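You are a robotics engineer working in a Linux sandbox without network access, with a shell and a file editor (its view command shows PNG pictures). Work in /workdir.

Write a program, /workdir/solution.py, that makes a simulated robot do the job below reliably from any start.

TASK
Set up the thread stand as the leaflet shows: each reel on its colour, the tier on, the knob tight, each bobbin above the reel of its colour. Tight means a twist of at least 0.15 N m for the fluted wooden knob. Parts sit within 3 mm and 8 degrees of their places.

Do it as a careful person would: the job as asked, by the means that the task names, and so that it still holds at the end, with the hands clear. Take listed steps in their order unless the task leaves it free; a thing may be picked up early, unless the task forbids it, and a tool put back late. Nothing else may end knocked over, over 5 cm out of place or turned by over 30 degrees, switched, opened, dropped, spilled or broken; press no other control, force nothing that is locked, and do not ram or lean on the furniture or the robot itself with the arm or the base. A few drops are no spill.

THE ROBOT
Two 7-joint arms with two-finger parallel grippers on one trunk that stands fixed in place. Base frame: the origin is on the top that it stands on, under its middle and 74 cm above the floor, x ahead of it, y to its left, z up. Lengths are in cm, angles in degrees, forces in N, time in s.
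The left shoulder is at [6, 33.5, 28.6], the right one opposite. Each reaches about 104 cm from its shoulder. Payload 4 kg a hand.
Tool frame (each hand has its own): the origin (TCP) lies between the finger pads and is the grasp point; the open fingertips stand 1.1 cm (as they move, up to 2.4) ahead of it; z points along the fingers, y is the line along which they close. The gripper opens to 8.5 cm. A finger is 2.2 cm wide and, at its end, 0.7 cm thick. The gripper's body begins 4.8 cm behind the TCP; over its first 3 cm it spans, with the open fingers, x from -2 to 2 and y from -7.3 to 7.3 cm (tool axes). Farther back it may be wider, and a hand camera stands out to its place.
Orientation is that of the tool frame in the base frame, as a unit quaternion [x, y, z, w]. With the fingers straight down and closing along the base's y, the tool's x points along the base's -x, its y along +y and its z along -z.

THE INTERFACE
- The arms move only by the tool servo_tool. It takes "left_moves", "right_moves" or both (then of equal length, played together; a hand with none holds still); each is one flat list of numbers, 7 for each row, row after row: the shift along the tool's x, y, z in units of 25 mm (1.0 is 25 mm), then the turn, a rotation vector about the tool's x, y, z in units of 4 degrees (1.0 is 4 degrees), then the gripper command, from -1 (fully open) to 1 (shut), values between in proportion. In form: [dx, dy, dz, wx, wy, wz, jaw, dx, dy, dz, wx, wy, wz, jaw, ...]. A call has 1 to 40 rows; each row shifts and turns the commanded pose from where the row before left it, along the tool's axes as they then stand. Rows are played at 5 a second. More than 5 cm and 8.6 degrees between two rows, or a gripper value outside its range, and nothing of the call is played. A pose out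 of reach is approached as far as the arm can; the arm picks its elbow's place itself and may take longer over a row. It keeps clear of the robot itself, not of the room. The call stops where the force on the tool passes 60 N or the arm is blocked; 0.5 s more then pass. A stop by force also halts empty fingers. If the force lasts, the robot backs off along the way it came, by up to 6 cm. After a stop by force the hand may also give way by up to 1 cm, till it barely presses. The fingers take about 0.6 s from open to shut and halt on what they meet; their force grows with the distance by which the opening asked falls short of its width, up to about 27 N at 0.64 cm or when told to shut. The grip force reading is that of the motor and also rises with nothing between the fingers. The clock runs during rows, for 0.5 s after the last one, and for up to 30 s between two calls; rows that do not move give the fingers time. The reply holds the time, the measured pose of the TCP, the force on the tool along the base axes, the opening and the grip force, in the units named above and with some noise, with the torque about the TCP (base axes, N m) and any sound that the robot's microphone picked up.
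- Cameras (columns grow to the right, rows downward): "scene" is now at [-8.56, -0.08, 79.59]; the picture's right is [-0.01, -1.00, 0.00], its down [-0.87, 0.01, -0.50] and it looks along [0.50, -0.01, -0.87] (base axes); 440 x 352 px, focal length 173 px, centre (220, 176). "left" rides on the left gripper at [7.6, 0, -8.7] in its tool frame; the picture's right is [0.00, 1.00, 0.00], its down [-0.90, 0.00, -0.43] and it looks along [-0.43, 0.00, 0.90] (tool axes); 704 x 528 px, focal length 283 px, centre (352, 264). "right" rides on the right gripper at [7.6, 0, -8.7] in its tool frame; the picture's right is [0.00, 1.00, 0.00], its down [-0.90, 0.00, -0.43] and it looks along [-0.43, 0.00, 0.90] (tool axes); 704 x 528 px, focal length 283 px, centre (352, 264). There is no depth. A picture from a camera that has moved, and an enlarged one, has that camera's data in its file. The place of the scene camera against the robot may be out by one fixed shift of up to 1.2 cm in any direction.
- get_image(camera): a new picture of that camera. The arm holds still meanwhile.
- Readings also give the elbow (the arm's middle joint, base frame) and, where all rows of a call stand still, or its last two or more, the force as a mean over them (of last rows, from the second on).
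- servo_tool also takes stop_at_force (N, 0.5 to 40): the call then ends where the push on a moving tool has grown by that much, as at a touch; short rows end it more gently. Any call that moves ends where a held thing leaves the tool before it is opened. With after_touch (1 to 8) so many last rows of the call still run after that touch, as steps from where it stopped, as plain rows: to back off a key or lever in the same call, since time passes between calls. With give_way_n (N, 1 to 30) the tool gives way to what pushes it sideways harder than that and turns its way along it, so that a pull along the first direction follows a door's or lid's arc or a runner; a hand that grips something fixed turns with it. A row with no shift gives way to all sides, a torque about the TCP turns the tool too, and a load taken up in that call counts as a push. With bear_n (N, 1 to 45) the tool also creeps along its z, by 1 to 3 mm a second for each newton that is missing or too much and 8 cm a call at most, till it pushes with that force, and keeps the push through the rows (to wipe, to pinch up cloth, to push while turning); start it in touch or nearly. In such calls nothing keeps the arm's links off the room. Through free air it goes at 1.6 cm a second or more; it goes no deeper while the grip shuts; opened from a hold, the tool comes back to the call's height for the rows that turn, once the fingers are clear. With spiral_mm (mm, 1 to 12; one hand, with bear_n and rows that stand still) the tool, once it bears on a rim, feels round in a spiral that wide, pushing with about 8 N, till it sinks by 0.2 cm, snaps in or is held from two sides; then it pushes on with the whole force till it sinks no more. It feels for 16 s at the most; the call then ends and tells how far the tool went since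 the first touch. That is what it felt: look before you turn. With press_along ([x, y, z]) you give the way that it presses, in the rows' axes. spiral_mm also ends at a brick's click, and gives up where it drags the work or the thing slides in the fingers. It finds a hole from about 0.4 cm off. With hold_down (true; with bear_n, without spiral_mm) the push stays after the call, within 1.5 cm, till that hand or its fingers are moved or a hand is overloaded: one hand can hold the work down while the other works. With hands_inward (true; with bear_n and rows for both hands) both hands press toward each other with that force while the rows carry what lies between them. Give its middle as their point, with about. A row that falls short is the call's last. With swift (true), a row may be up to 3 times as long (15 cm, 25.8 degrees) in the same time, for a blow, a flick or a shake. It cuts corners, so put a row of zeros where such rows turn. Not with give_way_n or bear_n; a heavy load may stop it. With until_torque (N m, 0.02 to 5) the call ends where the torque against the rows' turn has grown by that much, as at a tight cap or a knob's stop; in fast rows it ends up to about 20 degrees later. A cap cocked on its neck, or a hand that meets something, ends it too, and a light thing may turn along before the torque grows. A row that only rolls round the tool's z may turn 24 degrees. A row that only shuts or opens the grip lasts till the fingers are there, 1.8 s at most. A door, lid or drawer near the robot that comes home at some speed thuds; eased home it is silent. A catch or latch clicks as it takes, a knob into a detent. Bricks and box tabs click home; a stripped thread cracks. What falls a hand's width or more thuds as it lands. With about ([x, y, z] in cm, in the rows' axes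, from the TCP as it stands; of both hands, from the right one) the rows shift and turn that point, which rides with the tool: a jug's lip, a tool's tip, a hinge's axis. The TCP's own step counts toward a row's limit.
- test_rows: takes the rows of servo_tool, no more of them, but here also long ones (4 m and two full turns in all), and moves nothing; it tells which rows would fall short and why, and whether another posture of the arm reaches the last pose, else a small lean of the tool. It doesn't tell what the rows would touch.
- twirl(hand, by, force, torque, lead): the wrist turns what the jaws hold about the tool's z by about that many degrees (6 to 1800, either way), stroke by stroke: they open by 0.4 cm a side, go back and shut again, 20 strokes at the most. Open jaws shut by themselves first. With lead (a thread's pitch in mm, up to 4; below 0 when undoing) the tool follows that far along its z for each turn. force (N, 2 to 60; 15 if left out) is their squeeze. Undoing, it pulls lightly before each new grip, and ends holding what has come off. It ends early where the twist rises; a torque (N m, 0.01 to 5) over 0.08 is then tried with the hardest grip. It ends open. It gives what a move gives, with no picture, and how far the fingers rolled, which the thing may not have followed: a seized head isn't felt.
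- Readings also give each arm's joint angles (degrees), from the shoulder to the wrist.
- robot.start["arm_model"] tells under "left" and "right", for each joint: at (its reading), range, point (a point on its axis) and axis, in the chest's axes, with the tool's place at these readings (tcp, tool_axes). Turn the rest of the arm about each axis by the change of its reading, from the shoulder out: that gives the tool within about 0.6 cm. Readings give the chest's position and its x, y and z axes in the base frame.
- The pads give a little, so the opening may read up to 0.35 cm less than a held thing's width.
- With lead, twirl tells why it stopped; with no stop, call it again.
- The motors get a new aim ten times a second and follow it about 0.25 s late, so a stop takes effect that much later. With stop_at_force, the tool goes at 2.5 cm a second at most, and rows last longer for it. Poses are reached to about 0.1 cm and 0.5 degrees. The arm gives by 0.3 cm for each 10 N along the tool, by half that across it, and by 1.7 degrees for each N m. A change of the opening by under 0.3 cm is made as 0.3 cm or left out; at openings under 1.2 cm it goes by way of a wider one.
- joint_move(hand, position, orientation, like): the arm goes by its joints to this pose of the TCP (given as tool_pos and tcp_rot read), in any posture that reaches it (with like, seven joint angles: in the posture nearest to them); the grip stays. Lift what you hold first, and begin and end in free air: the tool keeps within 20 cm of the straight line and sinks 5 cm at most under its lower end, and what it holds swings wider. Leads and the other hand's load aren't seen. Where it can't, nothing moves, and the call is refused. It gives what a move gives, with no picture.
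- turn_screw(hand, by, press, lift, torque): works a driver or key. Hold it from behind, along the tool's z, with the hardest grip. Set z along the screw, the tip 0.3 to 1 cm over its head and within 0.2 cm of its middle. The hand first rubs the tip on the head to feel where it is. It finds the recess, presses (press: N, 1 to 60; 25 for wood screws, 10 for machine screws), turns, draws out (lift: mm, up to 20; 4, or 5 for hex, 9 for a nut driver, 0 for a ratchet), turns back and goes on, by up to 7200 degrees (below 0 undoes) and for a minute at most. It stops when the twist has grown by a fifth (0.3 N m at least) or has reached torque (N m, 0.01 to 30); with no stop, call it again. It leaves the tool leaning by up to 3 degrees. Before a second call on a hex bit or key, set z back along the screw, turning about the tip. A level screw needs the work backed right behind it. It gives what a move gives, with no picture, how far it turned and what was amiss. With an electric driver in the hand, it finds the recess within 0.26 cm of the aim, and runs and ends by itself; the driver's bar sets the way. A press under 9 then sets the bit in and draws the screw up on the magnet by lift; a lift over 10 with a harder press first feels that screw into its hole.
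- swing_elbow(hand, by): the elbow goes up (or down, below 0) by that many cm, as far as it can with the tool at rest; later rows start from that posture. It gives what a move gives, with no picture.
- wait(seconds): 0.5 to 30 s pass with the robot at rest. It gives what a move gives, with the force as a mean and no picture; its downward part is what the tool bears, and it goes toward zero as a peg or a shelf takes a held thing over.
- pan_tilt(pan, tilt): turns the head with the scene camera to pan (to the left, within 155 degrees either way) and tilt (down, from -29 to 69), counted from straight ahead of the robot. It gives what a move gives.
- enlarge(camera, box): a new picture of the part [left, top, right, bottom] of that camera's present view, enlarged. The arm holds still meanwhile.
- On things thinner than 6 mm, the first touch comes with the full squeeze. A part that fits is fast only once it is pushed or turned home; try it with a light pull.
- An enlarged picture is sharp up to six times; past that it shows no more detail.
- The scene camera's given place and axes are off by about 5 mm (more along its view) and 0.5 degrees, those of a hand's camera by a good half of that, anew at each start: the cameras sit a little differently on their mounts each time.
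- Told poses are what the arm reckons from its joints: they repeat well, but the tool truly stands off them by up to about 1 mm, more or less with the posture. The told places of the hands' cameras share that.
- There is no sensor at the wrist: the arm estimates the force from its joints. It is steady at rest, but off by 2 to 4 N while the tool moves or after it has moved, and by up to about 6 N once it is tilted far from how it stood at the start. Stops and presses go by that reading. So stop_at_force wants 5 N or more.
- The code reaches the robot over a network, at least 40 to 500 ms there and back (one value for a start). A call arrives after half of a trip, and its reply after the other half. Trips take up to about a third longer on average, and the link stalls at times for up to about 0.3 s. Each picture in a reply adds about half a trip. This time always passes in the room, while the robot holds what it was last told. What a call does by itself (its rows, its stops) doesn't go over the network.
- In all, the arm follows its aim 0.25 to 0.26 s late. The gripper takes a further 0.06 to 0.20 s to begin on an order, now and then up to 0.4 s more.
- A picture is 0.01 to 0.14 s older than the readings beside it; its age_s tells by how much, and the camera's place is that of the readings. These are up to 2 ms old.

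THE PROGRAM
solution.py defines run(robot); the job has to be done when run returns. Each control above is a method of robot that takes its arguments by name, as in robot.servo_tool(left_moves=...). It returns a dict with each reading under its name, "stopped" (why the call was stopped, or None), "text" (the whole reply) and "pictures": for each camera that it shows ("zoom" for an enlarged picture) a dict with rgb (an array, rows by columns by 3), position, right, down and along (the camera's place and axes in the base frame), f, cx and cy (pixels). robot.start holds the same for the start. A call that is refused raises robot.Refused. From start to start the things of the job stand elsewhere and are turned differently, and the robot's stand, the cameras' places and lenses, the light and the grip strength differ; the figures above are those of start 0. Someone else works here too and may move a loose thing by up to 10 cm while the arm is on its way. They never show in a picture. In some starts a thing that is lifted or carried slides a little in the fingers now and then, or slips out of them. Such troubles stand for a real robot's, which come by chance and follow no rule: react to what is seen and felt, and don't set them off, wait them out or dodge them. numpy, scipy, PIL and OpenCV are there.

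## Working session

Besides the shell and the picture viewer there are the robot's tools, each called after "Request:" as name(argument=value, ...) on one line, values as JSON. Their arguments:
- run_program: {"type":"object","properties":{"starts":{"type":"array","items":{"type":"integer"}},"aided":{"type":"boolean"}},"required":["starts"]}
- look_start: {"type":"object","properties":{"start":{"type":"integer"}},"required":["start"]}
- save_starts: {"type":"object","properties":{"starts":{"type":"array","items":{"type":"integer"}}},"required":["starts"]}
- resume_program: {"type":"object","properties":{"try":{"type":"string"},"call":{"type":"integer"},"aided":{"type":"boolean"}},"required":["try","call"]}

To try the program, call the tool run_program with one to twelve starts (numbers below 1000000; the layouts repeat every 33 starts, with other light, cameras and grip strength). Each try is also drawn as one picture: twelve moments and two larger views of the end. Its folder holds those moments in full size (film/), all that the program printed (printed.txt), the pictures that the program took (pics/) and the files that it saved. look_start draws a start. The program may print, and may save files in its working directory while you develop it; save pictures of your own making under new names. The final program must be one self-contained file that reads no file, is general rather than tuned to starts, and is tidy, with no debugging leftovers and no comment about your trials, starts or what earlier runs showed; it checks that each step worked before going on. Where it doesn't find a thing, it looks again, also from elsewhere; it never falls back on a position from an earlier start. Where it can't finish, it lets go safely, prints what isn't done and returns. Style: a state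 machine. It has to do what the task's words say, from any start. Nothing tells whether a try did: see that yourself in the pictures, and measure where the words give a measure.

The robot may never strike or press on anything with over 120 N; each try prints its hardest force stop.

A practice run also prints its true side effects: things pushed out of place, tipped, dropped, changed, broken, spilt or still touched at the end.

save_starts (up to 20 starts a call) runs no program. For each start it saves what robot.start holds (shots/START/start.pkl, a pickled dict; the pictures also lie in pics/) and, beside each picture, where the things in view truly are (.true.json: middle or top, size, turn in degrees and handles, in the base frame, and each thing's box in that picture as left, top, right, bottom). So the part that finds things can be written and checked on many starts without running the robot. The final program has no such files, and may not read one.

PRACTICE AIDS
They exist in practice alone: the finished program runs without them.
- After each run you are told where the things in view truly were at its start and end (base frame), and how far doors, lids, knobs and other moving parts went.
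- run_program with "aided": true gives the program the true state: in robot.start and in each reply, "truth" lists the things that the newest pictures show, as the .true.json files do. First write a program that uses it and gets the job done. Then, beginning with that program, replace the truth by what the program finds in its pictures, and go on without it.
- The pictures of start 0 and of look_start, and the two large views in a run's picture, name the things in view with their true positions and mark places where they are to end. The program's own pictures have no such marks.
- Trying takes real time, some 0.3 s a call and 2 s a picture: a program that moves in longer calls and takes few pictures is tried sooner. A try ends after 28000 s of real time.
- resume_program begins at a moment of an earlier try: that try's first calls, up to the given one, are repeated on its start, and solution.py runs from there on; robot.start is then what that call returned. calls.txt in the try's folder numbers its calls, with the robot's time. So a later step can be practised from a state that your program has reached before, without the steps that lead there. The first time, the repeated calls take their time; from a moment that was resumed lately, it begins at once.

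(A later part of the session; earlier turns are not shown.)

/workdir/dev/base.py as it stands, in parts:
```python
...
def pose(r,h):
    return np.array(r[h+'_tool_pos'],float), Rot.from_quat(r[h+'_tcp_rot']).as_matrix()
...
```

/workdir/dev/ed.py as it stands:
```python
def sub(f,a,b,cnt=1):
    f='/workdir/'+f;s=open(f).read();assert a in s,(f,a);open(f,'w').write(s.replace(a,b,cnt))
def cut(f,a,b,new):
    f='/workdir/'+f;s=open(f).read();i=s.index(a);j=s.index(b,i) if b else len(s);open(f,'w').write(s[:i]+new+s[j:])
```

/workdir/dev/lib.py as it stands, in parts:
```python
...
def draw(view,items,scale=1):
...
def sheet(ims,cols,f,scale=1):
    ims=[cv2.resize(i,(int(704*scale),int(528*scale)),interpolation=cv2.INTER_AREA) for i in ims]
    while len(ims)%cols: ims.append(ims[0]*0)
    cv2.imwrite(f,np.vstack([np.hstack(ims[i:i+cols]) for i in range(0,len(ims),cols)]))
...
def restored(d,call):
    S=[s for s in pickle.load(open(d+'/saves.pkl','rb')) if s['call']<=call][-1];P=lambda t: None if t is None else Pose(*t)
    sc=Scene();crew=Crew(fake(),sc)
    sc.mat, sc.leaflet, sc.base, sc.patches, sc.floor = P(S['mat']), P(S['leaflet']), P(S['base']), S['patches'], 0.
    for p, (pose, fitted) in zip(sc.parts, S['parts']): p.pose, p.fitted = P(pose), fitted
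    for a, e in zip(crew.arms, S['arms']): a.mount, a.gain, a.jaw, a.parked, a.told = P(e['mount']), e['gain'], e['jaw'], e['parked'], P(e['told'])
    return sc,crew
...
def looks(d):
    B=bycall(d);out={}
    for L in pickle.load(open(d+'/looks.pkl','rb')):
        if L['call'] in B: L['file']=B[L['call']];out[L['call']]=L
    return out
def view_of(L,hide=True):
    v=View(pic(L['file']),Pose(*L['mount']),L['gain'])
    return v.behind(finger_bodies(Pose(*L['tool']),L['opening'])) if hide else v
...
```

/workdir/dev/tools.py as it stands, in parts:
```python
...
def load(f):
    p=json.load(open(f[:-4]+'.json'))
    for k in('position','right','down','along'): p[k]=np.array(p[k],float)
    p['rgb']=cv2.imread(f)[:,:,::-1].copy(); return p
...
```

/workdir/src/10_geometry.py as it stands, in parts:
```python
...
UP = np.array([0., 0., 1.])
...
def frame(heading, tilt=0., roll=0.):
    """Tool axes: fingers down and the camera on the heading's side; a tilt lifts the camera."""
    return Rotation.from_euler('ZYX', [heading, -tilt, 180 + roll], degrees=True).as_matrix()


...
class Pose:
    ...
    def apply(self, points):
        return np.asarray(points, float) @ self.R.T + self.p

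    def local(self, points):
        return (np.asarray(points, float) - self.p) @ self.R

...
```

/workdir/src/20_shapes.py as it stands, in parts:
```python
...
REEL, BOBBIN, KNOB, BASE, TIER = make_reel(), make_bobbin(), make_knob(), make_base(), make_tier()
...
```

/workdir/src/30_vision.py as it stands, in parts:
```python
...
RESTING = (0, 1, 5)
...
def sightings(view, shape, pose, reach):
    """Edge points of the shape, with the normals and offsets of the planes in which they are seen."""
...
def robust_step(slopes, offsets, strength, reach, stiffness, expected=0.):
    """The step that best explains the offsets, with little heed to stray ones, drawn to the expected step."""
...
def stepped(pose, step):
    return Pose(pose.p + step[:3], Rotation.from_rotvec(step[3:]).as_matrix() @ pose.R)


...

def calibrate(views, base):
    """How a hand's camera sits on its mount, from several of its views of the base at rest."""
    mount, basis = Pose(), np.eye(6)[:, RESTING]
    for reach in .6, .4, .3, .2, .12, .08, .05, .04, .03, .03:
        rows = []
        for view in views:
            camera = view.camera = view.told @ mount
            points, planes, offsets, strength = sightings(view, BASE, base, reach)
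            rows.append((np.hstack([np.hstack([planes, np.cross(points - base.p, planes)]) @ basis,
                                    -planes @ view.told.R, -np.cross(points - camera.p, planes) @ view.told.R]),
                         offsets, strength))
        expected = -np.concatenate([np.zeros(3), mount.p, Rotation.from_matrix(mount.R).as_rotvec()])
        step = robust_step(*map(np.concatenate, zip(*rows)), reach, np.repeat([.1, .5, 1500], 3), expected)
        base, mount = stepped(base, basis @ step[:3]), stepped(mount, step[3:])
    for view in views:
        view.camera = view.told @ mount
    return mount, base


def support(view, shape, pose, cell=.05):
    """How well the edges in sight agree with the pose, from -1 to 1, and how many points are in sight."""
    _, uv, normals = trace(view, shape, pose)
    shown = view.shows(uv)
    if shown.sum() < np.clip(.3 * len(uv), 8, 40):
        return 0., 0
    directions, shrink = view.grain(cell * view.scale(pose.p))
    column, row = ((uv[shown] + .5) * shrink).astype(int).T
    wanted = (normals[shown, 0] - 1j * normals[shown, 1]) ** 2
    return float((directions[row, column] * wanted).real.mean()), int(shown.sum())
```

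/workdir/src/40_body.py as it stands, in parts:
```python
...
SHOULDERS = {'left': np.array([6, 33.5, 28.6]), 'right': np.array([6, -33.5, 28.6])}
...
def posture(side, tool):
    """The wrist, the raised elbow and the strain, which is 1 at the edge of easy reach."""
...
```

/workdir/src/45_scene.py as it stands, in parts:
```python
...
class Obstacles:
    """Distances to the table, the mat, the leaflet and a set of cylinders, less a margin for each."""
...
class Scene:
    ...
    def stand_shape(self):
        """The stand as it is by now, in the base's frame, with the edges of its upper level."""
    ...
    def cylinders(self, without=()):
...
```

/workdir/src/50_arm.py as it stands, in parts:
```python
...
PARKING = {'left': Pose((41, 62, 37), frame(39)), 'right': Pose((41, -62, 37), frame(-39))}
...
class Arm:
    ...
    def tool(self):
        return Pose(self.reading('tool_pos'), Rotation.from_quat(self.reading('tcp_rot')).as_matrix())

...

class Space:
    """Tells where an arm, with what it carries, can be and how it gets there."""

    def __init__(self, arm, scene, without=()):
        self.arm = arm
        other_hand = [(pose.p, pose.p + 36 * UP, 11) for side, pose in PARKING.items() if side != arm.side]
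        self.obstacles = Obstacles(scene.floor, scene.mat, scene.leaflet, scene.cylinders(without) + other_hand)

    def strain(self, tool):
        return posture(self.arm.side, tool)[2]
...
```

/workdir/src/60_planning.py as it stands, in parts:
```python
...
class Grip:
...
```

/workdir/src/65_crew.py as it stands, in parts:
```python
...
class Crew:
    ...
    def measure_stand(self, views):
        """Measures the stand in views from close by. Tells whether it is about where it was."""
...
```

View /workdir/v/a.png

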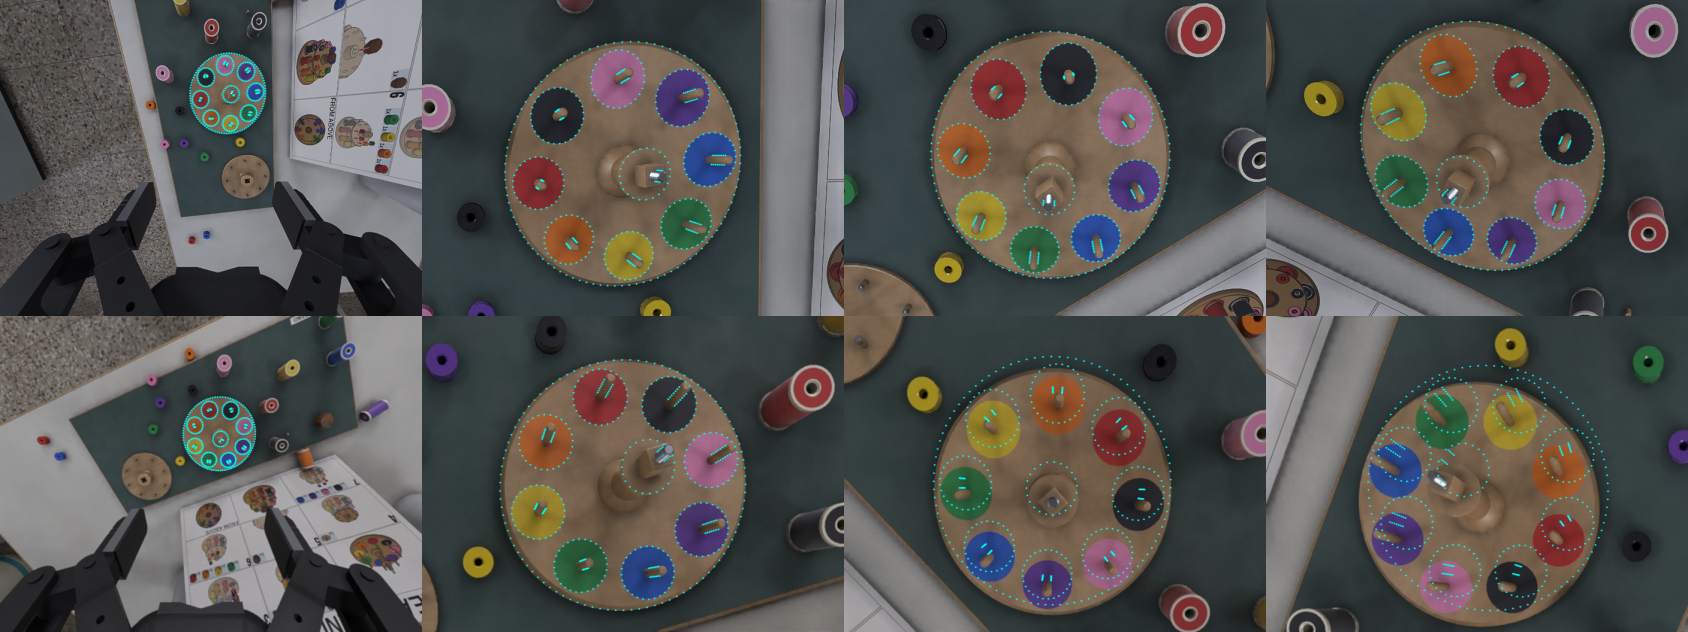

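```bash
cd /workdir && for s in 11 18; do grep -n -B4 -A3 "other arm" runs/021_start$s/log.txt | cut -c1-330; echo ----; done; grep -l "other arm\|robot itself\|its own" runs/0[12]*/log.txt; cat src/60_planning.py
```

```text
163-#243 SET_DOWN knob
164-   held 0.82 [ 0.07 -0.01  1.66] [0.57 0.   0.82] w 3.24
165-#248 APPROACH knob
166-   grip 5.17 left [-153.  -38.    0.] [-0.16  0.    1.73] open 4.50 part [ 33.22 -20.1    2.89] lean 92 az -153
167:   #251 servo_tool:  left hand out of reach, approached as far as the arm can: row 3 (row 3: the arm would meet the other arm; short by 0.4 cm and 6.0 degrees) | F [0.3, -1.7, -0.5]
168-   !! Trouble: the left arm did not arrive
169-#251 RECOVER knob
170-#252 APPROACH knob
----
75-   grip 7.21 left [-8. 35.  0.] [ 0.81 -0.17  2.52] open 4.60 part [ 30.56 -26.45   1.34] lean 90 az -178
76-   grip 6.67 left [-8. 35.  0.] [ 0.81 -0.17  2.52] open 4.60 part [ 30.48 -26.5    1.34] lean 90 az 2
77-   cpu 6.0
78-#143 GRASP black reel
79:   #145 servo_tool:  left hand out of reach, approached as far as the arm can: row 4 (row 4: the arm would meet the other arm; short by 0.8 cm and 0.0 degrees) | F [-1.3, 1.1, 2.7]
80-   !! Trouble: the fingers did not close on the black reel
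81-#147 RECOVER black reel
82-#148 APPROACH black reel
----
runs/019_start0/log.txt
runs/021_start11/log.txt
runs/021_start18/log.txt
# ------------------------------------------------------------------ planning


@dataclass(frozen=True)
class Handling:
    """How a kind of part is held, set down and fitted."""
    width: float      # between the pads
    hold: float       # where on its axis the pads go
    bites: tuple      # how far the fingertips go past that point
    fall: float       # how far it may fall when it is let go
    entry: float      # how far it slides down from the tip of its peg to its seat


HANDLING = {
    REEL: Handling(2.68, 1., (.7, .35), .15, PEG_TOP - BASE_TOP),
    BOBBIN: Handling(2.05, .25, (.6, .3), .45, PIN_TOP - TIER_DISC),
    KNOB: Handling(3.3, .2, (.7, .35), .15, STUD_TOP - SHOULDER - HUB_TOP),
    TIER: Handling(3.2, 1.75, (.65, .3), .15, STUD_TOP - SHOULDER),
}
TWO_ENDED = REEL, BOBBIN
SEAT_GAP, FREE_GAP, LIFT = .28, .6, 5.8
LYING_COST = 4.


@dataclass
class Grip:
    arm: Arm
    tool: Pose
    opening: float

    @property
    def hover(self):
        return self.tool.shifted(1.5 * UP - 5.5 * self.tool.axis)


def grip_width(shape, skew):
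    """How wide a part is between the pads; skew is the cosine between its axis and their closing line."""
    return HANDLING[shape].width * np.sqrt(max(1 - skew ** 2, 0)) + (shape.top - shape.bottom) * abs(skew)


def skew_cost(shape, skew):
    """The pads square a slight skew up. They may also take a part by its ends, and a bobbin anyhow."""
    if abs(skew) < .35:
        return 6 * abs(skew)
    return 2.5 if shape is BOBBIN or abs(skew) > .97 else np.inf


def squared_up(held):
    """The pose that a part takes between the pads as they close."""
    if abs(held.axis[1]) > .35:
        return held
    return Pose(held.p * [1, 0, 1], swing(held.axis, held.axis * [1, 0, 1]) @ held.R)


def lean_cost(shape, lean):
    """The cost of letting a part go at that lean. A bobbin drops flat from a fair lean."""
    lean = min(lean, 180 - lean) if shape in TWO_ENDED else lean
    if shape is BOBBIN:
        return float(np.interp(lean, (0, 30, 45), (0, 1, LYING_COST + 1)))
    if lean < 4:
        return lean / 10
    return LYING_COST if abs(lean - 90) < 5 else 2 * LYING_COST if lean > 176 else np.inf


def room_cost(room):
    return np.inf if room < 0 else 2 * max(.4 - room, 0)


def way_in(space, start, tool, opening):
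    """The cost of the room that the hand has on its straight way from start to the tool's pose."""
    cost = room_cost(space.clearance(tool, opening))
    for share in 1, .1, .25, .45, .7:
        if cost == np.inf or space.clearance(blend(tool, start, share), opening) < max(2 * share - 1.2, 0):
            return np.inf
    return cost if space.strain(start) < 1.06 else np.inf


def cheapest(options, assess):
    """The result with the least cost, as (cost, result). Each option comes with a lower bound of its cost."""
    best = np.inf, None
    for bound, *option in sorted(options, key=first):
        if bound >= best[0]:
            break
        extra, result = assess(*option)
        if bound + extra < best[0]:
            best = bound + extra, result
    return best


def upright_tilts(shape, held):
    """The tool's tilts that bring a held part's axis nearest to upright, each with that end's direction."""
    for end in (1, -1) if shape in TWO_ENDED else (1,):
        axis = end * held.axis
        yield wrap(180 - np.degrees(np.arctan2(axis[0], axis[2]))), axis


def stances(shape, held, slack=0.):
    """Ways to set a held part down on the origin, heading along x, as (cost, tool), the cheapest first."""
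    spheres, found = hand_spheres(round(grip_width(shape, held.axis[1]) + 2 * FREE_GAP, 1)), []
    for tilt in [tilt for tilt, _ in upright_tilts(shape, held) if -60 < tilt < 75] + [*np.arange(-60, 75, 7.5)]:
        R = frame(0, tilt)
        cost = lean_cost(shape, between(R @ held.axis, UP)) + (tilt / 50) ** 2
        if cost < np.inf:
            tool = Pose(shape.drop(R @ held.axis) * UP - R @ held.p, R)
            fall = max(.15 - (tool.apply(spheres[:, :3])[:, 2] - spheres[:, 3]).min(), 0)
            if fall <= HANDLING[shape].fall + slack:
                found.append((cost + 2 * fall, tool.shifted(fall * UP)))
    return sorted(found, key=first)


class Planner:
    """Chooses grips, and places for a part, in the scene as it is known now."""

    def __init__(self, scene, arms, part, without=()):
        self.scene, self.arms, self.part = scene, arms, part
        self.shape, self.handling = part.shape, HANDLING[part.shape]
        self.spaces = {arm: Space(arm, scene, without=without) for arm in arms}
        self.emptied = {arm: Space(arm, scene, without=[part, *without]) for arm in arms}

    def seating(self, arm, held, keep=None):
        """The tool's pose that puts the held part on its seat, as (cost, tool); keep is a heading to stay near."""
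        seat, space, options = self.scene.base @ self.scene.seat(self.part), self.emptied[arm], []
        for tilt, axis in upright_tilts(self.shape, held):
            if abs(axis[1]) > .12 or not (abs(tilt) < 8 if self.shape is KNOB else -25 < tilt < 40):
                continue
            R = swing(frame(0, tilt) @ axis, UP) @ frame(0, tilt)
            shown = Pose(-R @ held.p, R)
            if self.shape is TIER:
                headings = seat.yaw - (shown @ held).yaw + np.arange(0, 360, 90)
            else:
                headings = (seat.yaw if keep is None else keep) + np.arange(0, 360, 11.25)
            for heading in headings:
                tool = Pose(seat.p, turn(UP, heading)) @ shown
                turning = tool.gap(arm.told)[1] / 400 if keep is None else abs(wrap(heading - keep)) / 15
                options.append((space.effort(tool) + (tilt / 25) ** 2 + turning, tool))
        opening = self.handling.width + 2 * SEAT_GAP
        return cheapest(options, lambda tool: (room_cost(space.clearance(tool, opening)), tool))

    def from_above(self):
        """For each arm that can, how it holds the part on its seat from above, as (cost, arm, tool)."""
        depth = self.handling.hold - max(self.handling.bites) + tip_length(self.handling.width)
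        held = Pose((0, 0, depth), frame(0))
        seatings = [(arm, *self.seating(arm, held)) for arm in self.arms]
        return [(cost + arm.parked, arm, tool) for arm, cost, tool in seatings if tool is not None]

    def staging(self, arm, held, start, away=None):
        """The tool's pose that sets the held part down on the mat, in easy reach and with room round it."""
        space, shape = self.emptied[arm], self.shape
        inside = MAT_HALF - shape.radius - (0 if shape is TIER else 2.5)
        spots = self.scene.mat.apply(grid(*(np.linspace(-half, half, int(half) + 1) for half in inside), [MAT_TOP]))
        rooms = space.obstacles.to_things(spots + .5 * UP) - shape.radius
        if away is not None:
            rooms = np.minimum(rooms, np.linalg.norm((spots - away)[:, :2], axis=1) - 6)
        fitters, places = [fitter for _, fitter, _ in self.from_above()] or self.arms, []
        for spot, room in zip(spots[rooms > .8], rooms[rooms > .8]):
            reach = min(strain_cost(posture(fitter.side, Pose(spot + 3 * UP, frame(fitter.azimuth(spot))))[2])
                        for fitter in fitters)
            cost = np.linalg.norm((spot - start)[:2]) / 25 + .5 * max(4.5 - room, 0) + min(2 * reach, 6)
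            places.append((cost, spot))
        opening = grip_width(shape, held.axis[1]) + 2 * FREE_GAP

        def assess(spot, stance):
            tools = [Pose(spot, turn(UP, arm.azimuth(spot) + offset)) @ stance for offset in span(135, 15)]
            return cheapest([(space.effort(tool) + tool.gap(arm.told)[1] / 300, tool) for tool in tools], finish)

        def finish(tool):
            cost = way_in(space, tool.shifted(LIFT * UP), tool, opening)
            return cost + (self.raising(tool @ held) if cost < np.inf else 0), tool

        options = [(cost * (1 + self.part.regrips * (cost >= LYING_COST)) + place, spot, stance)
                   for cost, stance in stances(shape, held, .35)[:6] for place, spot in sorted(places, key=first)[::2]]
        return cheapest(options, assess)

    def raising(self, pose):
        """How hard a part that is left at that pose is to take aslant by its end, as it must be to stand it up."""
        if abs(pose.lean - 90) > 45:
            return 0.
        options = []
        for arm, end, (side, tilt) in itertools.product(
                self.arms, (1, -1) if self.shape in TWO_ENDED else (1,), ((0, -40), (180, 45))):
            R = frame(bearing(end * pose.axis) + side, tilt)
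            tool = Pose(pose.p + end * self.handling.hold * pose.axis - 2 * R[:, 2], R)
            options.append((self.emptied[arm].effort(tool), self.emptied[arm], Grip(arm, tool, self.handling.width + 1)))
        return min(cheapest(options, lambda space, grip: (way_in(space, grip.hover, grip.tool, grip.opening), grip))[0], 3)

    def attitudes(self, arm):
        """Tool axes with a level closing line, each with the cost of the part's skew to that line."""
        pose = self.part.pose
        headings = [(arm.azimuth(pose.p) + offset, []) for offset in span(150, 15)]
        tilts = [0, -12, -25, 12, 25, 35, 45, 55, 62] + [-35, -45] * (pose.lean > 150)
        if 4 < pose.lean < 176:
            headings += [(bearing(pose.axis) + side, []) for side in (90, 270)]
            headings += [(bearing(pose.axis) + side, [sign * wrap(pose.lean, 180), -52, -45, -38, -31, 30, 40, 50, 68])
                         for side, sign in ((0, -1), (180, 1))]
        for heading, further in headings:
            cost = skew_cost(self.shape, pose.axis @ towards(heading + 90))
            for tilt in tilts + further if cost < np.inf else []:
                if -55 < tilt < 70:
                    yield cost, frame(heading, tilt)

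    def holds(self, R):
        """Poses of the tool with these axes that hold the part, each with a cost."""
        pose, handling = self.part.pose, self.handling
        nearer_end = np.clip(-2 * pose.axis @ R[:, 2], -1, 1) if self.shape in TWO_ENDED else 1
        length = tip_length(grip_width(self.shape, pose.axis @ R[:, 1]))
        for (bite_cost, bite), shift in itertools.product(zip((0, .3), handling.bites), (0, .4, -.4, .7, -.7)):
            point = pose.p + handling.hold * nearer_end * pose.axis
            yield bite_cost + 2 * shift ** 2, Pose(point + R @ [shift, 0, bite - length], R)

    def grip(self, to_seat=True, present=None):
        """The best grip, with a view to where the part can go from there, as (cost, grip).

        With present, an arm that hovers over the part, it keeps to that arm and near to its attitude.
        """
        pose, outlooks, options = self.part.pose, {}, []

        def outlook(arm, held):
            key = arm, *np.round([*held.p, *held.axis], 1)
            if key not in outlooks:
                staged = 3 + min((cost + .15 * max(between(stance.axis, -UP) - 52, 0)
                                  for cost, stance in stances(self.shape, held)), default=np.inf)
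                outlooks[key] = min(self.seating(arm, held)[0] if to_seat else np.inf, staged)
            return outlooks[key]

        def assess(arm, tool):
            space = (self.spaces if self.shape is TIER else self.emptied)[arm]
            width = grip_width(self.shape, pose.axis @ tool.R[:, 1])
            grips = [(cost, Grip(arm, tool, width + 2 * gap)) for cost, gap in ((0, FREE_GAP), (.6, .3))]
            return cheapest(grips, lambda grip: (way_in(space, grip.hover, tool, grip.opening), grip))

        def best_hold(arm, R):
            return cheapest([(cost + outlook(arm, squared_up(tool.inverse() @ pose)), arm, tool)
                             for cost, tool in self.holds(R)], assess)

        for arm in self.arms if present is None else [present]:
            for cost, R in self.attitudes(arm):
                cost += self.spaces[arm].effort(next(self.holds(R))[1]) + (between(R[:, 2], -UP) / 50) ** 2
                cost += .4 * arm.parked + Pose(R=R).gap(arm.told)[1] / (400 if present is None else 30)
                cost += sum(2 for side, failed in self.part.failed_grips
                            if side == arm.side and Pose(R=R).gap(failed)[1] < 20)
                options.append((cost, arm, R))
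        return cheapest(options, best_hold)
```

```bash
cd /workdir && grep -B2 "other arm" runs/019_start0/log.txt | cut -c1-250; cat > /tmp/o.py <<'E'
exec(open('dev/lib.py').read())
def seg(a,b,n=12): return a+np.linspace(0,1,n)[:,None]*(b-a)
w,e,_=posture('right',PARKING['right']);print(w,e)
other={'upper':seg(SHOULDERS['right'],e),'fore':seg(e,w),'hand':seg(w,PARKING['right'].p)}
for part,ang,loc,hover in (([33.22,-20.1,2.89],(-153,-38,0),[-.16,0,1.73],1),([30.48,-26.5,1.34],(-8,35,0),[.81,-.17,2.52],0)):
    R=frame(*ang);tool=Pose(np.array(part)-R@loc,R)
    if hover: tool=Grip(None,tool,4).hover
    w,e,s=posture('left',tool);print('wrist',w,'elbow',e,s)
    own={'upper':seg(SHOULDERS['left'],e),'fore':seg(e,w),'hand':seg(w,tool.p)}
    print({a+'-'+b:round(float(np.linalg.norm(A[:,None]-B,axis=2).min()),1) for a,A in own.items() for b,B in other.items()})
E
python /tmp/o.py; python - <<'E'
import pickle
s=pickle.load(open('/workdir/shots/0/start.pkl','rb'))
for j in s['arm_model']['right']['joints'] if 'joints' in s['arm_model']['right'] else [s['arm_model']['right']]: print(j)
E
```

```text
   posture left [ 108.   40.    5.   69.   23.   92. -130.] swivel 2 [  6. -15.  25.] [23. 33. -0.]
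   tier 0.12 [28.31  5.27  1.1 ] -19.3
   #296 servo_tool:  left hand out of reach, approached as far as the arm can: row 4 (row 4: the arm would meet the other arm; short by 1.6 cm and 2.0 degrees) | F [2.2, -2.1, 0.0]
[ 41.   -62.    67.95] [ 16.653 -42.175  68.363]
wrist [ 12.164 -30.829  34.378] elbow [ 9.511 -3.147 48.96 ] 0.6764138647117587
{'upper-upper': 34.0, 'upper-fore': 44.2, 'upper-hand': 66.8, 'fore-upper': 6.2, 'fore-fore': 35.7, 'fore-hand': 42.5, 'hand-upper': 6.2, 'hand-fore': 36.1, 'hand-hand': 42.2}
wrist [ 10.789 -23.904  28.292] elbow [ 8.97  -2.102 50.816] 0.8353711162770279
{'upper-upper': 35.4, 'upper-fore': 44.4, 'upper-hand': 67.9, 'fore-upper': 10.7, 'fore-fore': 41.6, 'fore-hand': 49.4, 'hand-upper': 10.7, 'hand-fore': 44.4, 'hand-hand': 47.6}
{'at': [-32.77, 31.06, -69.24, 86.08, 29.08, 82.82, 142.7], 'range': [[-175.0, 175.0], [-126.0, 126.0], [-175.0, 175.0], [2.0, 145.0], [-175.0, 175.0], [-117.0, 117.0], [-175.0, 175.0]], 'point': [[6.0, -33.0, -12.83], [5.71, -33.45, 0.0], [14.49, -39.86, 18.03], [23.31, -45.27, 36.36], [39.46, -32.28, 34.08], [47.81, -25.89, 32.77], [47.81, -25.87, 16.02]], 'axis': [[0.0, 0.0, 1.0], [0.5413, 0.8408, 0.0], [-0.4338, 0.2793, -0.8566], [-0.4816, 0.7317, 0.4824], [-0.7894, -0.6012, 0.1239], [-0.6059, 0.7956, 0.0001], [-0.0008, -0.0007, 1.0]], 'slides': [False, False, False, False, False, False, False], 'tcp': [47.82, -25.86, 1.82], 'tool_axes': [[-1.0, 0.0002, -0.0008], [0.0002, 1.0, 0.0007], [0.0008, 0.0007, -1.0]]}
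```

```bash
cd /workdir && cat dev/ed.py; python - <<'E'
exec(open('dev/ed.py').read())
sub('src/50_arm.py','''        other_hand = [(pose.p, pose.p + 36 * UP, 11) for side, pose in PARKING.items() if side != arm.side]
        self.obstacles = Obstacles(scene.floor, scene.mat, scene.leaflet, scene.cylinders(without) + other_hand)
''','''        other_arm = parked_cylinders('right' if arm.side == 'left' else 'left')
        self.obstacles = Obstacles(scene.floor, scene.mat, scene.leaflet, scene.cylinders(without) + other_arm)
''')
sub('src/50_arm.py','''class Space:
''','''def parked_cylinders(side):
    shoulder, (wrist, elbow, _) = SHOULDERS[side], posture(side, PARKING[side])
    return [(shoulder - 9 * UP, shoulder + 6 * UP, 7.5), (shoulder, elbow, 7.), (PARKING[side].p, wrist + 5 * UP, 11.)]


class Space:
''')
cut('src/30_vision.py','def calibrate(','def support(','''def calibrate(views, apparent):
    """How a hand's camera sits on its mount, from views of the base and the pose that it seems to have in each."""
    mount, base, basis = Pose(), apparent[0], np.eye(6)[:, RESTING]
    for reach in 3, .3, .2, .12, .08, .05, .04, .03, .03:
        rows = []
        for view, seen in zip(views, apparent):
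            camera = view.camera = view.told @ mount
            points, planes, offsets, strength = sightings(view, BASE, seen, min(reach, .3))
            rows.append((np.hstack([np.hstack([planes, np.cross(points - base.p, planes)]) @ basis,
                                    -planes @ view.told.R, -np.cross(points - camera.p, planes) @ view.told.R]),
                         offsets + ((points - base.apply(seen.local(points))) * planes).sum(1), strength))
        expected = -np.concatenate([np.zeros(3), mount.p, Rotation.from_matrix(mount.R).as_rotvec()])
        step = robust_step(*map(np.concatenate, zip(*rows)), reach, np.repeat([.1, .5, 1500], 3), expected)
        base, mount = stepped(base, basis @ step[:3]), stepped(mount, step[3:])
        apparent = [base] * len(views)
    for view in views:
        view.camera = view.told @ mount
    return mount, base


''')
E
grep -n "def support" src/30_vision.py
for s in 13 11; do grep -n -B3 -A4 "stand 0.[0-5]" runs/021_start$s/log.txt | cut -c1-200; echo ----; done
```

```text
def sub(f,a,b,cnt=1):
    f='/workdir/'+f;s=open(f).read();assert a in s,(f,a);open(f,'w').write(s.replace(a,b,cnt))
def cut(f,a,b,new):
    f='/workdir/'+f;s=open(f).read();i=s.index(a);j=s.index(b,i) if b else len(s);open(f,'w').write(s[:i]+new+s[j:])
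207:def support(view, shape, pose, cell=.05):
210-   held 0.79 [0.02 0.08 2.31] [-0.    0.01 -1.  ] w 1.99
211-#294 FIT yellow bobbin
212-   held 0.82 [0.04 0.11 2.26] [-0.    0.01 -1.  ] w 1.99
213:   stand 0.49 [48.71  1.52  0.7 ] -84.0
214:   stand 0.49 [48.71  1.52  0.7 ] -84.0
215-   stand 0.78 [48.71  1.68  1.1 ] -83.8
216-   !! Trouble: the stand was not where it had been
217-#302 RECOVER yellow bobbin
218-#302 CARRY yellow bobbin
--
251-   held 0.84 [-0.04  0.17  2.37] [-0.01  0.   -1.  ] w 2.06
252-#343 FIT red bobbin
253-   held 0.83 [-0.    0.2   2.35] [-0.  0. -1.] w 2.06
254:   stand 0.52 [48.61  1.5   0.98] -84.6
255:   stand 0.52 [48.61  1.5   0.98] -84.6
256-   #351 servo_tool: stopped in row 3 (left hand): the force on the tool changed by as much as was asked; the commanded pose now lies on the row's line, as far along as the tool got stopped in row 
257-   insert False off [ 0.02 -0.01  1.21] [-105.8   -0.    -0.1]
258-#353 FIT red bobbin
259-   held 0.82 [0.   0.15 2.39] [ 0.  0. -1.] w 2.06
--
288-   stand 0.70 [48.71  1.55  1.01] -83.9
289-   insert True off [-0.01  0.05 -0.13] [28.8 -0.1 -1.1]
290-#402 VERIFY black bobbin
291:   stand 0.59 [48.73  1.52  1.  ] -83.9
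292:   stand 0.59 [48.73  1.52  1.  ] -83.9
293-   seated 0.77 black [0.03 0.08 0.  ]
294-#403 APPROACH pink bobbin
295-   grip 0.43 left [22. -0.  0.] [ 0.   -0.    2.35] open 3.25 part [46.55 16.56  1.68] lean 0 az -90
296-   grip 0.40 left [22. -0.  0.] [ 0.   -0.    2.35] open 3.25 part [46.55 16.53  1.68] lean 0 az -90
----
277-#394 FIT red bobbin
278-   held 0.80 [-0.38  0.09  2.41] [ 0.21  0.   -0.98] w 2.0
279-   stand 0.79 [44.58  3.32  1.06] -46.6
280:   stand 0.22 [45.8   1.73  1.13] -48.8
281-   insert True off [ 0.04  0.04 -0.16] [-68.6  12.2  -0.1]
282-#403 VERIFY red bobbin
283-   stand 0.80 [44.62  3.3   1.18] -46.5
284-   stand 0.80 [44.62  3.3   1.18] -46.5
----
```

```bash
cd /workdir && cat > /tmp/m.py <<'E'
exec(open('dev/lib.py').read())
d='runs/021_start13'
L=looks(d);ims=[]
for c0 in (294,343):
    sc,crew=restored(d,c0)
    cs=[c for c in sorted(L) if c0<c<c0+7][:3];print(cs)
    V=[view_of(L[c]) for c in cs[1:]]
    print(sc.base.p,sc.base.yaw,[support(v,sc.stand_shape(),sc.base) for v in V])
    crew.measure_stand(V)
    print(sc.base.p,sc.base.yaw,[support(v,sc.stand_shape(),sc.base) for v in V])
    ims+=[draw(v,[(sc.stand_shape(),sc.base)]) for v in V]
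sheet(ims,2,'v/a.png',1)
E
python /tmp/m.py; cat src/20_shapes.py | sed -n 1,236p
```

```text
[295, 296, 297]
[48.799  1.543  1.088] -83.91920803951805 [(0.49905718883734956, 96), (0.2894147762441833, 67)]
[48.799  1.543  1.088] -83.91920803951805 [(0.49905718883734956, 96), (0.2894147762441833, 67)]
[344, 345, 346]
[48.616  1.501  0.961] -83.36708326039427 [(0.40483944654474474, 87), (0.4201057119947729, 60)]
[48.616  1.501  0.961] -83.36708326039427 [(0.40483944654474474, 87), (0.4201057119947729, 60)]
# -------------------------------------------------------------------- shapes

PROBE_STEPS = np.array([.06, .15, .3, .5, .8, 1.2, 1.7, 2.3, 3., 3.8, 4.7, 5.7, 6.8, 8., 9.5, 11.])


class Shape:
    """A rigid thing: the edges that show in a picture and the turned solids that hide them."""

    def __init__(self, name, radius=0., bottom=0., top=0., spacing=.25):
        self.name, self.radius, self.bottom, self.top = name, radius, bottom, top
        self.spacing = spacing
        self.points, self.tangents = np.zeros((0, 3)), np.zeros((0, 3))
        self.smooth, self.side = np.zeros(0, bool), np.zeros(0)
        self.flanks, self.solids = [], []
        self.skin, self.normals = np.zeros((0, 3)), np.zeros((0, 3))

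    def add(self, points, tangents, smooth=False, side=0):
        """A smooth edge shows only as part of the outline; one with a side only from above (1) or below (-1)."""
        self.points = np.vstack([self.points, points])
        self.tangents = np.vstack([self.tangents, tangents])
        self.smooth = np.append(self.smooth, np.full(len(points), smooth))
        self.side = np.append(self.side, np.full(len(points), side))

    def ring(self, r, z, at=(0, 0), **kind):
        out = circle(1., 0., int(np.clip(2 * np.pi * r / self.spacing, 6, 96)))
        self.add(out * r + [at[0], at[1], z], np.cross(UP, out), **kind)

    def line(self, a, b, spacing=None):
        a, b = np.array(a, float), np.array(b, float)
        count = int(np.ceil(np.linalg.norm(b - a) / (spacing or self.spacing)))
        share = (np.arange(count)[:, None] + .5) / count
        self.add(a + share * (b - a), np.tile(unit(b - a), (count, 1)))

    def loop(self, corners, spacing=None):
        for a, b in zip(corners, np.roll(corners, 1, axis=0)):
            self.line(a, b, spacing)

    def flank(self, r0, z0, r1, z1, at=(0, 0)):
        """A cone or cylinder, which shows by its two outlines."""
        count = int(np.ceil(np.hypot(r1 - r0, z1 - z0) / self.spacing))
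        for share in (np.arange(count) + .5) / count:
            self.flanks.append((at[0], at[1], z0 + share * (z1 - z0), r0 + share * (r1 - r0),
                                (r1 - r0) / (z1 - z0)))

    def solid(self, profile, at=(0, 0), bore=0.):
        self.solids.append((np.array(at[:2], float), np.array(profile, float), bore))

    def paint(self, end_radius, side_radius, heights):
        """Points at which the colour is read: a ring on each end, and rings round the side."""
        out = circle(1., 0., 20)
        self.skin = np.vstack([out * end_radius + z * UP for z in (self.bottom, self.top)]
                              + [out * side_radius + z * UP for z in heights])
        self.normals = np.vstack([np.tile(end * UP, (20, 1)) for end in (-1, 1)] + [out] * len(heights))

    def include(self, other, at, edges):
        """Takes in another shape that stands upright at that place, with or without its edges."""
        for centre, profile, bore in other.solids:
            self.solid(profile + [0, at[2]], centre + at[:2], bore)
        if edges:
            self.add(other.points + at, other.tangents)
            self.flanks += [np.add(flank, [*at, 0, 0]) for flank in other.flanks]

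    def body(self):
        """Points on the outside of the shape's main solid."""
        r, z = self.solids[0][1].T
        rings = [(r[0] * share, z[0]) for share in np.arange(0, 1, 1.2 / r[0])]
        rings += [(np.interp(height, z, r), height) for height in np.linspace(z[0], z[-1], 5)]
        return np.vstack([circle(radius, height, max(1, int(9 * radius))) for radius, height in rings])

    def visible(self, points, eye):
        steps = PROBE_STEPS[PROBE_STEPS < 3 * self.radius]
        probes = points[:, None] + steps[:, None] * unit(eye - points)[:, None]
        hidden = np.zeros(len(points), bool)
        for at, profile, bore in self.solids:
            outside = np.interp(probes[..., 2], profile[:, 1], profile[:, 0], left=0, right=0)
            r = np.hypot(probes[..., 0] - at[0], probes[..., 1] - at[1])
            hidden |= ((bore <= r) & (r < outside - .015)).any(1)
        return ~hidden

    def edges(self, eye):
        """Points and tangents of the edges seen from eye, all in the shape's own frame."""
        marked = self.side * (eye[2] - self.points[:, 2]) >= 0
        marked[self.smooth] = self.visible(self.points[self.smooth], 2 * self.points[self.smooth] - eye)
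        points, tangents = [self.points[marked]], [self.tangents[marked]]
        if self.flanks:
            x, y, z, r, slope = np.array(self.flanks).T
            cosine = (r + slope * (eye[2] - z)) / (np.hypot(eye[0] - x, eye[1] - y) + 1e-9)
            for side in (-1, 1):
                a = np.arctan2(eye[1] - y, eye[0] - x) + side * np.arccos(np.clip(cosine, -1, 1))
                c, s, shown = np.cos(a), np.sin(a), abs(cosine) < .9
                points.append(np.stack([x + r * c, y + r * s, z], 1)[shown])
                tangents.append(np.stack([slope * c, slope * s, np.ones(len(c))], 1)[shown])
        points, tangents = np.vstack(points), np.vstack(tangents)
        shown = self.visible(points, eye)
        return points[shown], tangents[shown]

    def drop(self, axis):
        """How far the lowest point lies under the origin when the shape's axis points that way."""
        r, z = self.solids[0][1].T
        return float(np.max(r * np.hypot(axis[0], axis[1]) - z * axis[2]))


def circle(r, z, count):
    a = np.arange(count) * 2 * np.pi / count
    return np.stack([r * np.cos(a), r * np.sin(a), np.full(count, z)], 1)


def square(half_x, half_y, z):
    return np.array([[half_x, half_y, z], [-half_x, half_y, z], [-half_x, -half_y, z], [half_x, -half_y, z]])


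def make_reel():
    shape = Shape('reel', 1.35, -2.2, 2.2, .2)
    shape.solid([(1.34, -2.2), (1.34, -1.88), (1.295, -1.87), (1.295, 1.87), (1.34, 1.88), (1.34, 2.2)])
    shape.flank(1.3, -1.8, 1.3, 1.8)
    for end in (-1, 1):
        for r in 1.345, 1.187, .522:
            shape.ring(r, end * 2.2)
        shape.ring(1.345, end * 1.88, side=end)
        shape.ring(1.3, end * 1.87, side=-end)
    shape.paint(.85, 1.3, (-1.2, -.4, .4, 1.2))
    return shape


def make_bobbin():
    shape = Shape('bobbin', 1.029, -.582, .582, .2)
    shape.solid([(1.025, -.582), (1.025, -.482), (.942, -.47), (.942, .47), (1.025, .482), (1.025, .582)], bore=.385)
    shape.flank(.942, -.45, .942, .45)
    for end in (-1, 1):
        shape.ring(1.029, end * .582)
        shape.ring(.302, end * .5, side=end)
        shape.ring(.942, end * .482, side=-end)
        shape.ring(.385, end * .582, side=end)
    shape.paint(.68, .94, (-.2, .2))
    return shape


def make_knob():
    shape = Shape('knob', 1.66, -1.4, 1.4)
    profile = [(1.2, -1.4), (1.2, -1.), (1.6, -.44), (1.6, .86), (1.3, 1.4)]
    shape.solid(profile)
    for a, b in zip(profile, profile[1:]):
        shape.flank(*a, *b)
    for r, z in (1.195, -1.4), (.33, -1.4), (1.3, 1.4):
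        shape.ring(r, z)
    for r, z in profile[2:4]:
        shape.ring(r - .01, z, smooth=True)
    shape.paint(.8, 1.6, (-.1, .5))
    return shape


BASE_TOP, PEG_TOP, SHOULDER, SPIGOT_TOP, STUD_TOP = 1.6, 5., 7.5, 9.63, 11.3
TIER_DISC, PIN_TOP, HUB_TOP, HUB_RADIUS = .8, 2., 2.5, 1.6
PEGS, PINS = circle(6., 0., 8), circle(4.9, 0., 8)


def make_base():
    shape = Shape('base', 8.3, 0., STUD_TOP, .4)
    shape.solid([(8.3, 0), (8.3, 1.17), (8., BASE_TOP), (1.2, BASE_TOP + .01), (1.2, 6.5), (1.5, SHOULDER),
                 (.6, SHOULDER + .01), (.6, SPIGOT_TOP), (.28, SPIGOT_TOP + .01), (.28, STUD_TOP - .1)])
    shape.ring(8.3, 1.17)
    shape.ring(1.5, SHOULDER)
    shape.flank(.3, SPIGOT_TOP + .2, .3, STUD_TOP - .2)
    for peg in PEGS:
        shape.ring(1.785, BASE_TOP + .01, peg)
        shape.flank(.3, BASE_TOP + .3, .3, PEG_TOP - .5, peg)
    return shape


def make_hole():
    shape = Shape('hole')
    shape.loop(square(.62, .62, HUB_TOP), .12)
    return shape


def make_rim():
    shape = Shape('rim', spacing=.4)
    shape.ring(6.2, .58)
    return shape


def make_tier():
    shape = Shape('tier', 6.2, 0., HUB_TOP, .3)
    shape.solid([(6.2, 0), (6.2, .58), (6., TIER_DISC), (HUB_RADIUS, TIER_DISC + .01),
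                 (HUB_RADIUS, HUB_TOP - .1), (1.5, HUB_TOP)])
    shape.ring(6.2, .58)
    shape.ring(1.5, HUB_TOP)
    shape.include(make_hole(), np.zeros(3), edges=True)
    for pin in PINS:
        shape.flank(.25, TIER_DISC + .1, .25, PIN_TOP - .15, pin)
        shape.ring(.16, PIN_TOP, pin)
    return shape


MAT_HALF, MAT_TOP, MAT_PEG = np.array([30.85, 13.4]), 1.1, np.array([-15.1, 8.35, 1.1])
SHEET_HALF, SHEET_FOOT, SHEET_LENGTH, SHEET_SLOPE = 21., .5, 30., towards(90, 30)


def make_mat():
    shape = Shape('mat')
    shape.loop(square(*(MAT_HALF - .19), MAT_TOP), .8)
    return shape


def on_sheet(x, up):
    return np.array([x, 0, SHEET_FOOT]) + up * SHEET_SLOPE


def make_leaflet():
    """The sheet leans back along its y; it shows by its outline and its grid of lines."""
    shape = Shape('leaflet', spacing=1.2)
    shape.loop([on_sheet(-SHEET_HALF, 0), on_sheet(SHEET_HALF, 0),
                on_sheet(SHEET_HALF, SHEET_LENGTH), on_sheet(-SHEET_HALF, SHEET_LENGTH)], 2.4)
    for x in np.linspace(-20.15, 20.15, 4):
        shape.line(on_sheet(x, .8), on_sheet(x, 27))
    for up in np.linspace(.8, 27, 4):
        shape.line(on_sheet(-20.15, up), on_sheet(20.15, up))
    return shape


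REEL, BOBBIN, KNOB, BASE, TIER = make_reel(), make_bobbin(), make_knob(), make_base(), make_tier()
HOLE, RIM, MAT, LEAFLET = make_hole(), make_rim(), make_mat(), make_leaflet()


def hull(shape, pose, margin=0.):
    heights = shape.bottom - margin, shape.top + margin
    return pose.apply(np.vstack([circle(shape.radius + margin, z, 16) for z in heights]))


def bodies(shape, pose, margin=.1):
    """Convex bodies that cover the shape: the base and the tier are a disc with a stem."""
    layers = {BASE: ((BASE.radius, 0, BASE_TOP), (1.5, 0, SPIGOT_TOP), (.3, 0, STUD_TOP)),
              TIER: ((TIER.radius, 0, TIER_DISC), (5.2, 0, PIN_TOP), (HUB_RADIUS, 0, HUB_TOP))}
    return [pose.apply(np.vstack([circle(radius + margin, z, 24) for z in heights]))
            for radius, *heights in layers.get(shape, [(shape.radius, shape.bottom, shape.top)])]
```

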